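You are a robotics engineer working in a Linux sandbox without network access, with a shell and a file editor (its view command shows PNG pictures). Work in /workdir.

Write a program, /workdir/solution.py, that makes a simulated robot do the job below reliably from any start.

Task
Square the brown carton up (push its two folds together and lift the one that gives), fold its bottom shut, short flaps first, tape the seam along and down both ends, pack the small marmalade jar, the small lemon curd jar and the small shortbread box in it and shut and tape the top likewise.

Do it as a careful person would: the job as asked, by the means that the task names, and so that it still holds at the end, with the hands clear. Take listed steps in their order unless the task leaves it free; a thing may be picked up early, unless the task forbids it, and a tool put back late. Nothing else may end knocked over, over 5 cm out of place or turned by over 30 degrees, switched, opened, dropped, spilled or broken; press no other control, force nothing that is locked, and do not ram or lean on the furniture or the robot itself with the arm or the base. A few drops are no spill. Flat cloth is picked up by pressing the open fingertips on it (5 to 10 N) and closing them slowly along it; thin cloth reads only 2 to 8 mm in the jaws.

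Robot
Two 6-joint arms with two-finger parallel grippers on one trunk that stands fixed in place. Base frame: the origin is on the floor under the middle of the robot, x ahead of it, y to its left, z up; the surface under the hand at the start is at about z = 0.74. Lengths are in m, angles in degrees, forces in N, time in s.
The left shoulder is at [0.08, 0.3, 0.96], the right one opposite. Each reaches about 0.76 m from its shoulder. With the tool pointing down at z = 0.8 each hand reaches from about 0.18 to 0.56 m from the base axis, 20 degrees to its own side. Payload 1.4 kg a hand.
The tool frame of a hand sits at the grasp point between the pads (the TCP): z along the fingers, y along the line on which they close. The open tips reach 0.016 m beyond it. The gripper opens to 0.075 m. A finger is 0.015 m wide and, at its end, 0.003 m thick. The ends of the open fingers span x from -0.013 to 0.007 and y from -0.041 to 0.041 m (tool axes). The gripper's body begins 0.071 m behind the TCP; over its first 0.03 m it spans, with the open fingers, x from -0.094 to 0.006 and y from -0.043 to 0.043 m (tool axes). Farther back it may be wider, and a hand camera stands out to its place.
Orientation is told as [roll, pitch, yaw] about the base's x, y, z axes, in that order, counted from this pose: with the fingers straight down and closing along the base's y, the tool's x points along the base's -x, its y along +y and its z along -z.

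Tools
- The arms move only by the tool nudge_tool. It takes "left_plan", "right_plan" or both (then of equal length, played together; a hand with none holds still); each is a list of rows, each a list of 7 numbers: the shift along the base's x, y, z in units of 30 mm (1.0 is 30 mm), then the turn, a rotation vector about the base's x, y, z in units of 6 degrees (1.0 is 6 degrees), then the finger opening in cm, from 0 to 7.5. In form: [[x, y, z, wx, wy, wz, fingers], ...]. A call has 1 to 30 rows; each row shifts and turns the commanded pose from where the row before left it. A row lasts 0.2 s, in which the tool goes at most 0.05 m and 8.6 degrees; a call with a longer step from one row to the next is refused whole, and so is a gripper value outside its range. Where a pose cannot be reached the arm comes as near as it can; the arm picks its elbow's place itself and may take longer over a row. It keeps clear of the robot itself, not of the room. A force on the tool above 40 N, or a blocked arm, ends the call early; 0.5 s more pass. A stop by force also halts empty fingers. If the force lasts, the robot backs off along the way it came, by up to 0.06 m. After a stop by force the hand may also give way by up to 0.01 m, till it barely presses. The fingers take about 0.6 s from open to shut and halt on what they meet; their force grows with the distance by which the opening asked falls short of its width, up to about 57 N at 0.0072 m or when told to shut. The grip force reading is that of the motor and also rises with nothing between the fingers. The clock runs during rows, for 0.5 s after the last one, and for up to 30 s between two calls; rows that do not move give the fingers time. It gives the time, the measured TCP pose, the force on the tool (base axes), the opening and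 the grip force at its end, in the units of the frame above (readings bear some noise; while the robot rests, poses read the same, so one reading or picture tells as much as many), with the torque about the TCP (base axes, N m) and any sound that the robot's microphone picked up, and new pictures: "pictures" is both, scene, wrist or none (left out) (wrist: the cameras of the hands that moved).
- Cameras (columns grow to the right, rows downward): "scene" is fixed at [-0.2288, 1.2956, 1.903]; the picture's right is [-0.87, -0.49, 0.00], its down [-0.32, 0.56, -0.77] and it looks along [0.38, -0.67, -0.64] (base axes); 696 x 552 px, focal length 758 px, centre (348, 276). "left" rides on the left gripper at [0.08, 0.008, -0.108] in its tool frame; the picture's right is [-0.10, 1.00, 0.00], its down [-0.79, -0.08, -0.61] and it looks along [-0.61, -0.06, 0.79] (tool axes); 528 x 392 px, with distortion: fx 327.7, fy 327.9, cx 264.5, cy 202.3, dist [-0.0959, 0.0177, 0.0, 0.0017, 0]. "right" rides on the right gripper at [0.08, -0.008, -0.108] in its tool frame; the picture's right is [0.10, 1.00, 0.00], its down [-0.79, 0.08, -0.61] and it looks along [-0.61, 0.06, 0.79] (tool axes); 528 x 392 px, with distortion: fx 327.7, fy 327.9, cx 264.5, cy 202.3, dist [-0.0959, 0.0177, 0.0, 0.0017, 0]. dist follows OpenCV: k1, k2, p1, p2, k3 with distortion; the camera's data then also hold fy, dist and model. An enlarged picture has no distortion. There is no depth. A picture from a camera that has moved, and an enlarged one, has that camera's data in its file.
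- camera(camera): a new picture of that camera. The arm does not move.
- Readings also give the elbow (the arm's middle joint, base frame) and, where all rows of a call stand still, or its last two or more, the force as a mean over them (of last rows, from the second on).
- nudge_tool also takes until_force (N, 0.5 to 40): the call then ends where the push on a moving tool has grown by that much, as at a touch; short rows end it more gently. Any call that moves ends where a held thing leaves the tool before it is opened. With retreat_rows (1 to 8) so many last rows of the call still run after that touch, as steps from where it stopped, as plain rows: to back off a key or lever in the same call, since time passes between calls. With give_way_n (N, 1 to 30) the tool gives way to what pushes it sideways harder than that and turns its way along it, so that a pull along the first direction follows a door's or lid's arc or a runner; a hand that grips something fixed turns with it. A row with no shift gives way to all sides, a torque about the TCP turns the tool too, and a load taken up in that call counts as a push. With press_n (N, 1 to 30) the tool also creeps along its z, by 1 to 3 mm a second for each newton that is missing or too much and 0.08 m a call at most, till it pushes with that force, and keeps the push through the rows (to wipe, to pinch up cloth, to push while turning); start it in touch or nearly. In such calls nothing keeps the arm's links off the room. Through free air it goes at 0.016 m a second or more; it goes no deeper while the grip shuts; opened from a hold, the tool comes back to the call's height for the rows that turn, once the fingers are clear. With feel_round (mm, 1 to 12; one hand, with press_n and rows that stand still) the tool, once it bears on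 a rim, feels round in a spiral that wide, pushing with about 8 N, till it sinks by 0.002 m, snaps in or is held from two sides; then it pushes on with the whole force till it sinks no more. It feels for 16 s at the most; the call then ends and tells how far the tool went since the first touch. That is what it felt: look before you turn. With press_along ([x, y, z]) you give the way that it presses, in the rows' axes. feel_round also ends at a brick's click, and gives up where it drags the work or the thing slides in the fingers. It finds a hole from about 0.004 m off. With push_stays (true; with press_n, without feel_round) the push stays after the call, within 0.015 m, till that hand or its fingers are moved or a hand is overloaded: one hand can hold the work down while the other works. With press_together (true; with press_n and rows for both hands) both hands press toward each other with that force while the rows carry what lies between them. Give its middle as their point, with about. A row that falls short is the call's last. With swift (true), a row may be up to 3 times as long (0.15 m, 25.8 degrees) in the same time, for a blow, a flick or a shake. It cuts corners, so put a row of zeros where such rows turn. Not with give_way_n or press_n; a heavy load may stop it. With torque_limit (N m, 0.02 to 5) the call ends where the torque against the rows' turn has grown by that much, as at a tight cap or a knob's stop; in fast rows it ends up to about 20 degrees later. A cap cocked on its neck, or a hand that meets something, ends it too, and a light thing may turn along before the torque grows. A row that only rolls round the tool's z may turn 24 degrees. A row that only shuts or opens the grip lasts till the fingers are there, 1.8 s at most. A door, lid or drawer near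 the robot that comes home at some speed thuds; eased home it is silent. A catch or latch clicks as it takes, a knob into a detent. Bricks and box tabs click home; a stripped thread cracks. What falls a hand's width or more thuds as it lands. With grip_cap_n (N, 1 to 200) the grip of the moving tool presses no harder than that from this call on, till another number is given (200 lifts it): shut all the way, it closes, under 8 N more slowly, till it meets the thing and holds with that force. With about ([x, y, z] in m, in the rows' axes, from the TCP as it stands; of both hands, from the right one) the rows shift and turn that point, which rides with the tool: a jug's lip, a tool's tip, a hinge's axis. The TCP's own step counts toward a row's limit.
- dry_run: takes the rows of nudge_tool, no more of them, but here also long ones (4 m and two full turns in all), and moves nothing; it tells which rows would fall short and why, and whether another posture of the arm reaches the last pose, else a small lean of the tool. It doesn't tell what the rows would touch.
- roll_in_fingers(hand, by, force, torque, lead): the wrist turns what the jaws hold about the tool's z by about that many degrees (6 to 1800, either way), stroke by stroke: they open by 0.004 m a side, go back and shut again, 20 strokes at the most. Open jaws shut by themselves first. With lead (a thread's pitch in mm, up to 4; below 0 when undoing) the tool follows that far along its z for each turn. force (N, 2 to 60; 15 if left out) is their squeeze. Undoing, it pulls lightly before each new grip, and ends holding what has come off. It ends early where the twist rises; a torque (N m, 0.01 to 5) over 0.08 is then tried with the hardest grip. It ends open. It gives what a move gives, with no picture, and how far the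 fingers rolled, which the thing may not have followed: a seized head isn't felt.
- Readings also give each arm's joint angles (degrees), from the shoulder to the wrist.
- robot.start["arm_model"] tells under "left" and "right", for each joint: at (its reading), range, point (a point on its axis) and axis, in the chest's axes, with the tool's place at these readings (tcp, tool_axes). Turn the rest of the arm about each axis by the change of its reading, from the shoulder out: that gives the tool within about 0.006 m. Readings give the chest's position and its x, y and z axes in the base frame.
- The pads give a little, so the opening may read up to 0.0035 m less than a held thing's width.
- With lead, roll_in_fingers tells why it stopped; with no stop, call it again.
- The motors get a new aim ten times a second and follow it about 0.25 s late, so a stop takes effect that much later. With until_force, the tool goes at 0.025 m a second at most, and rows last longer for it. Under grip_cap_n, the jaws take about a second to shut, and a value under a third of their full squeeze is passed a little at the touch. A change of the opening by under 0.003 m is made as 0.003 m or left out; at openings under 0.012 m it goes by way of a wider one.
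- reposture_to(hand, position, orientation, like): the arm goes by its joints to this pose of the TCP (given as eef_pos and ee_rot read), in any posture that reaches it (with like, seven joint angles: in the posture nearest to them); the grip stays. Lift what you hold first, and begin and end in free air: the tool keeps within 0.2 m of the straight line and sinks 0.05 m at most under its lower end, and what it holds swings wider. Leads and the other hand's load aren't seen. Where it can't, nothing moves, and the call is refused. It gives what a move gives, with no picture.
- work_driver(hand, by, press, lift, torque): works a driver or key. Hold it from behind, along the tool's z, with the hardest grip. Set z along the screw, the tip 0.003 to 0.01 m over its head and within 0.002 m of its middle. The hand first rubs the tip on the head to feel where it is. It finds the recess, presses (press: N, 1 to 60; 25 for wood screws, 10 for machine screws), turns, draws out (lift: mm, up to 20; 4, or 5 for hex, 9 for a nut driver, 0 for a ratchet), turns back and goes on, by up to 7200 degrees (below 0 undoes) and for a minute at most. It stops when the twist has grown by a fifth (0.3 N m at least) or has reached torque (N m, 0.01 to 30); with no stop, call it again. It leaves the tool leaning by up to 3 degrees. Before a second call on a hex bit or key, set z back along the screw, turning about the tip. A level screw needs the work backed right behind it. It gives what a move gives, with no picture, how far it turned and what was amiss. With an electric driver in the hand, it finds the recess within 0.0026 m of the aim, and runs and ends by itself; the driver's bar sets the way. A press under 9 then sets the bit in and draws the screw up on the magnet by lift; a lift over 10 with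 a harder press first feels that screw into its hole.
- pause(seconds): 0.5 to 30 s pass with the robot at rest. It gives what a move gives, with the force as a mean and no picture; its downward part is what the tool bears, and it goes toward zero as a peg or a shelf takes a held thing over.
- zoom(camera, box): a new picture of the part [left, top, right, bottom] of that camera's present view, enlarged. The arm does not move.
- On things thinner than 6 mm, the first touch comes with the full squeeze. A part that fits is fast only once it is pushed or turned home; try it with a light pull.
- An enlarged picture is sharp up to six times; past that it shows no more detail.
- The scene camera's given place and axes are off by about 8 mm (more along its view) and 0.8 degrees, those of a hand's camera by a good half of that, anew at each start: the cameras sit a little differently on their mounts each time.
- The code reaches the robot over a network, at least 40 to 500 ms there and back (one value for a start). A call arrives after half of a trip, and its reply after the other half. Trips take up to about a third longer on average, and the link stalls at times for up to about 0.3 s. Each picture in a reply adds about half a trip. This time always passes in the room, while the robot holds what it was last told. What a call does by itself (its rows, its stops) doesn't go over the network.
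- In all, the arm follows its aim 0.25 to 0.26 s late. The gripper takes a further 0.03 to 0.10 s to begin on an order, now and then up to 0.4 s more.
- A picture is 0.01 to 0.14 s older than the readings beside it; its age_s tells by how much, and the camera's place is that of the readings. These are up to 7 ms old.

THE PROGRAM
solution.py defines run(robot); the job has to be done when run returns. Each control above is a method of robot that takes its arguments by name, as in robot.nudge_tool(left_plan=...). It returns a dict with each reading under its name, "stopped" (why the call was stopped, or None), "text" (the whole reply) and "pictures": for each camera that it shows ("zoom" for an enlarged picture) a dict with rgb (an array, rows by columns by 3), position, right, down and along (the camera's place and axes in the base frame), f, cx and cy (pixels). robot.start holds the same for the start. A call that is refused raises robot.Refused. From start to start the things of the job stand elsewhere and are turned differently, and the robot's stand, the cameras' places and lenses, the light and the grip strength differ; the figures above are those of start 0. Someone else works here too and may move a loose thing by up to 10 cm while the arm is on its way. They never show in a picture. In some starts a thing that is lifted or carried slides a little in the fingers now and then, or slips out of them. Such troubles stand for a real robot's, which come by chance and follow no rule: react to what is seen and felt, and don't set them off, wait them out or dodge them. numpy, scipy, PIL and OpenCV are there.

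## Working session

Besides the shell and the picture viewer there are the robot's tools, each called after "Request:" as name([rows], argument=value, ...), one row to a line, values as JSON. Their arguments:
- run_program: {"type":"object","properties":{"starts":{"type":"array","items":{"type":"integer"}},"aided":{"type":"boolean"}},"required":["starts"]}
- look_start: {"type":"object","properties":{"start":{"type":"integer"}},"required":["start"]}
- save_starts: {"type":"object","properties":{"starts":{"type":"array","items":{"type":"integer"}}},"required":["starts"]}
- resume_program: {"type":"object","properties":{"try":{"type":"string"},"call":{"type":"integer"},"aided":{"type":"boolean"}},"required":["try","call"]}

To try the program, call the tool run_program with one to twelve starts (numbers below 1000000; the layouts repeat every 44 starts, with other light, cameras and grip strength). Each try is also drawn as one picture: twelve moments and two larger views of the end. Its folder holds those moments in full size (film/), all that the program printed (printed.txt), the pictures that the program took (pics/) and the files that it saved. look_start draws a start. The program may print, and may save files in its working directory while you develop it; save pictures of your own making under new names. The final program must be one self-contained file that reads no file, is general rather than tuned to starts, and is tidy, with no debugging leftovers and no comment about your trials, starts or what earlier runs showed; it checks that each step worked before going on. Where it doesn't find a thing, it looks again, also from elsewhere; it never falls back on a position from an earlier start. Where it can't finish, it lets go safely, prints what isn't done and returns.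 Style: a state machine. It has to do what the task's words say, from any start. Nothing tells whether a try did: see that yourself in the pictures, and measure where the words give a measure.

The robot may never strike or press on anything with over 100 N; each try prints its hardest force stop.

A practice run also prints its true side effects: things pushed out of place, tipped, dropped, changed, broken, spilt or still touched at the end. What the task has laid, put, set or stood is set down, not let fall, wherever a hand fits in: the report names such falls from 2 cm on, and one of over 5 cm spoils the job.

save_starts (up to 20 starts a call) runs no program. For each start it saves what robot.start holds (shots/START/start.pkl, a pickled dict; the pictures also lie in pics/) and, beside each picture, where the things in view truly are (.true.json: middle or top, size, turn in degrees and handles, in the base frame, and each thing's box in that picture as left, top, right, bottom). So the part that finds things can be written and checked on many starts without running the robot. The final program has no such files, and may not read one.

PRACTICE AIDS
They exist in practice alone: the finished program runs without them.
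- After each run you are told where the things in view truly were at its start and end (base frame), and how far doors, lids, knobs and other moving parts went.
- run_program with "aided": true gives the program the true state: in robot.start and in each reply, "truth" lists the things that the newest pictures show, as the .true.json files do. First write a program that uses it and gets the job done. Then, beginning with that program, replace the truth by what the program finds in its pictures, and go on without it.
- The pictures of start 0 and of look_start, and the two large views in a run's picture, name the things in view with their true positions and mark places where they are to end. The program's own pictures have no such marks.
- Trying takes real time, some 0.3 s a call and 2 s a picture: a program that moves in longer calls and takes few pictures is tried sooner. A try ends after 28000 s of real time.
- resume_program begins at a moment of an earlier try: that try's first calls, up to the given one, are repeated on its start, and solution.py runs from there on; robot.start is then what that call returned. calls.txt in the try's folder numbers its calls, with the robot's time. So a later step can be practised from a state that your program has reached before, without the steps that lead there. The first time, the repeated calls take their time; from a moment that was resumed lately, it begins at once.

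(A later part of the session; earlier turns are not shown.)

View /workdir/view/m.png

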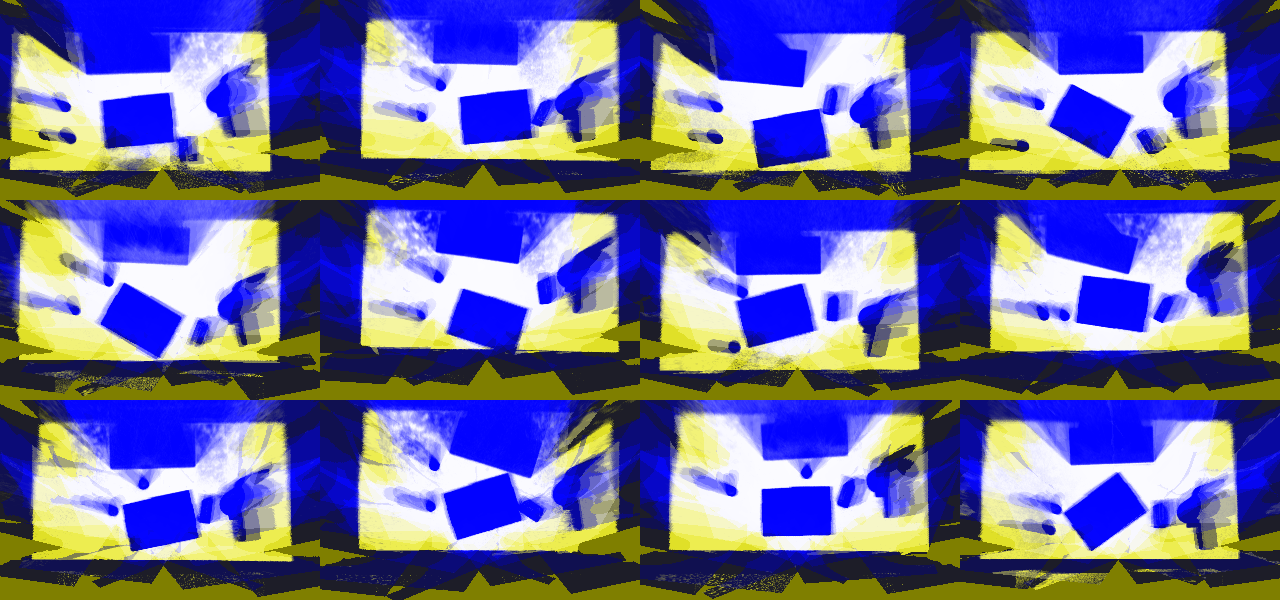

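```bash
cd /workdir && cat src/box.py src/gun.py src/two.py
```

```text
AWAY=pose(vec(.12,.58,.96),downward(75))
def swing(H,n,r,phi,off):
    a=math.radians(phi); return H+r*(math.sin(a)*n+math.cos(a)*EZ)+off*(math.sin(a)*EZ-math.cos(a)*n)
def pinch_R(w,psi,lam=40):
    u=np.cross(w,EZ); return rot(u,psi)@aim(lean(-u,lam),u)
def stand_at(X,w,a,dz,psi,du=0.03):
    u=np.cross(w,EZ); a=math.radians(a)
    H=X+u*du-w*.072+w*(.144*math.cos(a)-.162*math.sin(a))+EZ*(.144*math.sin(a)+.162*math.cos(a)+dz)
    return pose(H-lean(w,psi)*.045,pinch_R(w,psi))
def cal17(d,hands=('left',)):
    for h,o in (('left',vec(0,.15,1.3,.05,.7,-1.9)),('right',vec(-.3,.7,.3,-.65,-1.8,0))):
        if h in hands:
            a=d.arms[h]; a.offset=o; a.q=a.q+o; a.goal=arm_frames(h,a.q)[0]
def frame(d):
    T=d.truth; u=rot(EZ,T['carton']['yaw'])@EX; w=np.cross(EZ,u); M=(vec(*T['carton back wall']['centre'])+vec(*T['carton']['centre']))/2; M[2]=.74
    return M,u,w
def short_pose(h,M,u,phi,out=0,dd=.02,r=.058,zh=.158,end=.03):
    s=SIDE[h]; w=np.cross(EZ,u); k=np.interp(phi,(55,105),(1,0)); t=rot(EZ,s*(12+8*k))@(s*u)
    p=swing(M-s*u*.102+w*((.07-dd-end)*k+end)+EZ*zh,s*u,r,phi,.006+out)
    return tip(p,rot(u,5+5*k)@aim(lean(t,np.interp(phi,(0,90,138),(52,46,31))),-t))
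def straddle(M,u,depth,g,gap=.006,zh=.158,dw=-.022,mu=10):
    w=np.cross(EZ,u); return tip(M-u*(.104+gap-g/2)+w*dw+EZ*(zh-depth),aim(lean(w,mu),-w))
def back_pose(M,u,phi,rho,g,r=.04,ins=.052,lam=45,zh=.162):
    w=np.cross(EZ,u); o=swing(M-u*(.102-ins)+w*.072+EZ*zh,-w,r,phi,.0035)
    R=rot(u,rho)@aim(lean(u,lam),-u); return finger(o,R,np.sign(R[:,1]@w),g)
def normal(n,phi): return n*math.cos(math.radians(phi))-EZ*math.sin(math.radians(phi))
def hold_pose(h,M,u,phi=0,r=.048,du=.03,zh=.162,lam=42):
    s=SIDE[h]; w=np.cross(EZ,u); H=M-s*u*du+w*.072+EZ*zh
    return turned(pose(H+EZ*r,aim(lean(s*u,lam),-s*u)),H,u,phi)
def front_pose(M,u,phi,out=0,du=.05,r=.055,zh=.162,beta=40):
    w=np.cross(EZ,u); t=rot(EZ,-beta)@-u
    return tip(swing(M+u*du-w*.072+EZ*zh,w,r,phi,.006+out),aim(lean(t,50),-t))
def deep_pose(M,u,up=0,ins=.04,lam=60,zh=.162,deep=.007):
    w=np.cross(EZ,u); return tip(M-u*(.102-ins)-w*.072+EZ*(zh-deep+up),aim(lean(u,lam),-u))
def finger(p,R,side,g):
    """tool pose with one fingertip (side=+1: the +y one) at p"""
    return tip(p-R[:,1]*side*(g/2+.0015),R)
def y_pose(M,u,phi,r,rho,out=0,g=.042,ins=.042,lam=42,zh=.162):
    w=np.cross(EZ,u); o=swing(M+u*(.102-ins)+w*.072+EZ*zh,-w,r,phi,.0035+out)
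    R=rot(u,rho)@aim(lean(-u,lam),u); return finger(o,R,np.sign(R[:,1]@w),g)
YS=((15,.012,15),(28,.012,28),(36,.03,24),(48,.04,14),(68,.042,2),(90,.042,0))
def arc_pose(M,u,phi,out=0,ins=.05,lam=45,r=.048,zh=.162,g=.055,rho=0):
    w=np.cross(EZ,u); o=swing(M-u*(.102-ins)-w*.072+EZ*zh,w,r,phi,.0035+out)
    R=rot(u,rho)@aim(lean(u,lam),-u); return finger(o,R,-np.sign(R[:,1]@w),g)
def span_pose(M,u,phi,rho,r,out=0,lam=35,dw=-.012,zh=.158,yaw=15):
    w=np.cross(EZ,u); o=swing(M+u*.102+w*dw+EZ*zh,-u,r,phi,.004+out); t=rot(EZ,yaw)@w
    R=rot(w,rho)@aim(lean(t,lam),-t); return finger(o,R,np.sign(R[:,1]@u),.075)
def stay_pose(h,M,u,phi,out=0,dd=.022,r=.048,zh=.158,lam=55):
    s=SIDE[h]; w=np.cross(EZ,u); t=rot(EZ,s*18)@(s*u)
    return tip(swing(M-s*u*.102+w*(.07-dd)+EZ*zh,s*u,r,phi,.006+out),rot(u,10)@aim(lean(t,lam),-t))
def seam_pose(M,u,z,du=-.03,lam=40,zh=.164):
    return tip(M+u*du+EZ*(zh+z),aim(lean(u,lam),-u))
def long_pose(h,M,u,side,phi,out=0,du=.04,r=.055,zh=.162,beta=30,lam=45):
    """closed tips on the long flap at side (+1 back, -1 front)"""
    s=SIDE[h]; w=np.cross(EZ,u); t=unit(s*u*math.cos(math.radians(beta))-side*w*math.sin(math.radians(beta)))
    return tip(swing(M-s*u*du+side*w*.072+EZ*zh,-side*w,r,phi,.006+out),aim(lean(t,lam),-t))
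def over_pose(h,M,u,phi,out=0,dd=.02,zh=.158,end=-.005):
    s=SIDE[h]; w=np.cross(EZ,u); k=np.interp(phi,(55,115),(1,0)); t=rot(EZ,s*20*k)@(s*u)
    r=np.interp(phi,(110,160),(.058,.048))
    p=swing(M-s*u*.102+w*((.07-dd-end)*k+end)+EZ*zh,s*u,r,phi,.006+out)
    return tip(p,rot(u,10*k)@aim(lean(t,np.interp(phi,(0,90,130,175),(52,46,33,0))),-t))
def squeeze_pose(M,u,phi,out=0,zh=.158,dw=-.04,mu=3):
    """inner fingertip on the left flap, outer one outside the left wall"""
    w=np.cross(EZ,u); r=np.interp(phi,(110,150),(.048,.044)); p=swing(M-u*.102+w*dw+EZ*zh,u,r,phi,.003+out)
    g=(p-M)@u+.104+np.interp(phi,(100,135,165),(.012,.006,0)); R=aim(lean(w,mu),-w)
    return tip(p-u*g/2,R),np.zeros(3),round(g*100,2)
def end_pose(h,M,u,side,phi=0,r=.05,du=.088,zh=.162,lam=78):
    """pinch on the end of the long flap at side (+1 back, -1 front)"""
    s=SIDE[h]; w=np.cross(EZ,u); H=M-s*u*du+side*w*.072+EZ*zh
    return turned(pose(H+EZ*r,aim(lean(s*u,lam),-s*u)),H,u,side*phi)
def both_pose(M,u,side,phi,out=0,ins=.05,lam=45,r=.048,zh=.162,g=.055,rho=0):
    w=np.cross(EZ,u); o=swing(M-u*(.102-ins)+side*w*.072+EZ*zh,-side*w,r,phi,.0035+out)
    R=rot(u,rho*side)@aim(lean(u,lam),-u); return finger(o,R,side*np.sign(R[:,1]@w),g)

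ROLLER = vec(0.1415, -0.0505, 0.0)
def gun_pose(c, t, p):
    x = lean(-t, p); z = np.cross(EZ, t)
    R = np.column_stack([x, np.cross(z, x), z]); return pose(c - R @ ROLLER, R)
def grasp(sig, rev, gx):
    return pose(vec(gx, -.016, 0), aim(lean(EX, sig), EX if rev else -EX))
inv = np.linalg.inv

HALF_L, HALF_W = .104, .074
HOME={h: pose(vec(.27,.40*SIDE[h],.95),downward(20*SIDE[h])) for h in HANDS}
def azimuth(v): return math.degrees(math.atan2(v[1],v[0]))
def heading(a): return rot(EZ,a)@EX
def cage_pose(h,M,beta,off,z,out=0,g=.06):
    s=SIDE[h]; b=beta if s>0 else 180-beta; dl=np.interp(b,(43,65,90,137),(30,12,0,-20)); m=vec(1,s,1)
    p=heading(b+s*off)*.1277+heading(b)*out+heading(b-180-dl)*g/2; o=heading(b-180+dl)*m
    return tip(M+p*m+EZ*z,aim(lean(o,41),-o))
def stroke(d,M,beta,off,M2,beta2,H,F=2.5):
    def S(M,b,out,z,f=0): return {h:(cage_pose(h,M,b,off,z,out),-heading(b+off)*SIDE[h]*f) for h in HANDS}
    def go(L,**k): return d.mv(left=[x['left'] for x in L],right=[x['right'] for x in L],through=True,**k)
    zc=H-.04
    go([S(M,beta,.02,H+.03),S(M,beta,.016,zc)],grip=6,free=True,step=.04,deg=8)
    n=max(2,int(abs(beta2-beta)/12)+1)
    go([S(M,beta,0,zc),S(M,beta,0,zc,F)],step=.01,rest=1); d.show('clamp')
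    go([S(M+(M2-M)*k,beta+(beta2-beta)*k,0,zc,F) for k in np.arange(1,n+1)/n],step=.02,deg=7); d.show('turned')
    go([S(M2,beta2,.003,zc),S(M2,beta2,.016,zc),S(M2,beta2,.02,H+.03)],step=.02)
def steer(d,M,a,M2,a2,H,look,F=2.5,X=.345):
    """a: azimuth of -u; turn anticlockwise to a2"""
    for i in range(5):
        off,beta=min(((o,35+(a+k-35)%180) for o,k in ((-9.6,45),(9.6,-45))),key=lambda x:x[1])
        turn=min(a2-a,137-beta); last=turn==a2-a; C=M2 if last else vec(X,0,.74)
        stroke(d,M,beta,off,C,beta+turn,H,F); look(); M,u=frame2(d,C,a+turn); want=a+turn; a=want+wrap(azimuth(-u)-want,180); log('stroke',beta,turn,'want',want,mm(C),'got',a,mm(M)); assert abs(a-want)<30
        if abs(a-a2)<8: break
    return frame2(d,M,a2%180)
def roll_pose(h,M,u,th,out=0,back=0,a=.044,g=.06):
    w=np.cross(EZ,u); i=SIDE[h]*u; b=math.sqrt(g*g-a*a); o=(w*b+i*a)/g
    T=tip(i*(b/2-HALF_L-out)+w*(a/2-.006-HALF_W-back)+EZ*.035,aim(lean(o,np.interp(th,(0,90),(50,100))),-o-EZ))
    t=math.radians(th); z=.082*math.cos(t)+.074*math.sin(t)+.005*math.sin(2*t)
    return shifted(turned(T,vec(0,0,0),u,-th),M+EZ*z)
def roll(d,M,u,M2,F=8):
    def S(th,out=0,back=0,f=0,dz=0): return {h:(shifted(roll_pose(h,M+(M2-M)*th/90,u,th,out,back),EZ*dz),SIDE[h]*u*f) for h in HANDS}
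    def go(L,**k): return d.mv(left=[x['left'] for x in L],right=[x['right'] for x in L],**k)
    go([S(0,.018,.008,0,.07),S(0,.012,.006)],grip=6,free=True,step=.04,deg=8); d.settle(HANDS,.004,1)
    go([S(0),S(0,f=F)],step=.01,rest=1); d.show('clamp')
    go([S(th,f=F) for th in (10,22,35,45)],step=.015,deg=5,through=True); d.show('lifted'); d.zoom_at(M+EZ*.1,.45); d.angles()
    go([S(th,f=F) for th in (60,75,90)],step=.015,deg=5,through=True); d.show('rolled'); d.zoom_at(M+EZ*.1,.45); d.angles()
    go([S(90,.002),S(90,.012,.012),S(90,.025,.05)],step=.02,deg=8)
def stand(d,C,u,M,u2,hh=.095):
    """C: middle of the upper wall"""
    w=np.cross(EZ,u); w2=np.cross(EZ,u2); LAM=25; DU=.03
    P=pose(C+u*DU-w*0.092+EZ*0.012,pinch_R(w,68,LAM))
    d.mv(right=[shifted(P,-w*.06+EZ*0.04),shifted(P,-w*.05-EZ*.01)],grip=6,free=True,step=.04,deg=8); d.settle(['right'],0.003,1)
    d.mv(right=[shifted(P,-EZ*.01),(P,0*EZ,3)],step=0.015); d.fingers('right',0); d.show('pinch',['right']); assert d.width('right')>.0005
    def S(a,dz,psi):
        a=math.radians(a); H=M+u2*DU-w2*.072+w2*(.144*math.cos(a)-hh*math.sin(a))+EZ*(.144*math.sin(a)+hh*math.cos(a)+dz)
        return pose(H-lean(w2,psi)*.045,pinch_R(w2,psi,LAM))
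    d.mv(right=[shifted(P,EZ*0.03),S(52,.012,42),S(40,.008,30)],step=0.02); d.zoom_at(M+EZ*.1,.45); d.angles()
    d.mv(right=[S(*s) for s in ((36,0,27),(24,0,18),(12,0,9),(0,0,0))],step=0.012); d.settle(['right'],.003,1)
    d.mv(right=(d.goal('right'),-EZ*4)); d.show('stood',['right']); d.zoom_at(M+EZ*.1,.45); d.angles()
def strip(d,M,u,H,V):
    t=-u; w=np.cross(EZ,u); B=np.c_[t,w,EZ]; L=d.goal('left')
    def look(tag,pic=False):
        d.show(tag); G=d.at('right')@inv(V); r=(apply(G,ROLLER)-M)@B; log('   roller',mm(r),'p',round(math.degrees(math.asin(-G[:3,0]@t))))
        if pic: d.pic('left')
        return r
    P=lambda s,z,p,f=0*EZ: (gun_pose(M+t*s+EZ*(H+z),t,p)@V,f)
    brace=lambda f: (L,-EZ*14-t*f)
    d.mv(right=P(-.14,-.052,5)); d.settle(['right']); F=6
    d.mv(right=[P(-.116,-.052,5),P(-.112,-.052,5,t*F)],left=[brace(0),brace(3)],step=.006,rest=1); s0=np.clip(look('touch')[0],-.13,-.095)
    d.mv(right=[P(s0-.003,-.01,8,t*F),P(s0-.003,.012,12,t*4),P(s0+.012,.028,15,t*1),P(s0+.03,.028,20)],left=[brace(3),brace(2),brace(0)],step=.006); look('in',1)
    d.mv(right=[P(s0+.03,.012,22),P(s0+.03,.012,22,t*1-EZ*6)],step=.006); r=look('over',1); assert r[2]>H-.005; z0=min(r[2]-H,.03)
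    d.mv(right=[P(s0+.055,z0,30,t*1-EZ*6)],step=.006); r=look('-60',1); assert r[2]>H-.005
    d.mv(left=[L,shifted(L,EZ*.02+t*.03),shifted(L,EZ*.06+t*.16),AWAY],step=.04,deg=8)
    d.mv(right=[P(s0+.11,z0,40,-EZ*6),P(s0+.2,z0,45,-EZ*6)],step=.008); look('end')
    d.mv(right=[P(s0+.225,z0,45,-EZ*2),P(s0+.226,z0-.047,45)],step=.008); look('drop')
    for p in (25,10,-5):
        d.mv(right=[P(s0+.231,z0-.047,p)]); look(p)
        if 'snap' in d.last['text']: break
    d.mv(right=[P(.15,0,15),P(.15,.07,15),P(-.1,.09,15),P(-.25,.06,5)],step=.04,deg=8)
def hold(d,M,u,H):
    T=tip(M-u*.075+EZ*(H+.002),aim(lean(u,30),-u))
    d.mv(left=[shifted(T,EZ*.04-u*.03),shifted(T,EZ*.02)],grip=4.6,step=.04,deg=8,free=True); d.mv(left=[(T,-EZ*2),(T,-EZ*14)],step=.01)
def gun_down(d,G,V):
    a=d.arms['right']; d.mv(right=[turned(shifted(G@V,EZ*.15),(G@V)[:3,3]+EZ*.15,EY,-20),shifted(G@V,EZ*.03)],step=.03,deg=7); d.mv(right=G@V,step=.008); a.load=0; a.push_point=vec(0,0,TIP); d.mv(right=G@V); d.fingers('right',6); d.mv(right=shifted(G@V,EZ*.06))
def gun_up(d,G,V):
    a=d.arms['right']; d.mv(right=[shifted(G@V,EZ*.12),shifted(G@V,EZ*.04)],grip=6,step=.04,deg=8,free=True); d.settle(['right']); d.mv(right=G@V,step=.015); d.fingers('right',0)
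    a.load=4.5; a.load_point=apply(inv(V),vec(-.02,0,0)); a.push_point=apply(inv(V),ROLLER); d.mv(right=shifted(G@V,EZ*.14),step=.02)
def frame2(d,M=None,a=None):
    if type(d.robot._r).__name__=='Fake': return (M,-heading(a%180))
    T=d.truth; c=vec(*T['carton']['centre']); u=heading(T['carton']['yaw']); w=np.cross(EZ,u)*(1 if c[2]>.82 else -1); M=c+.072*w; M[2]=.74
    return (M,u) if u[1]<0 else (M,-u)
def backstop(d,M,u,H):
    T=tip(M-u*(HALF_L+.003)+EZ*(H-.04),aim(lean(u,57),-u))
    d.mv(left=[shifted(T,EZ*.08-u*.04),shifted(T,-u*.02)],grip=7,step=.04,deg=8,free=True); d.mv(left=T,step=.01)
```

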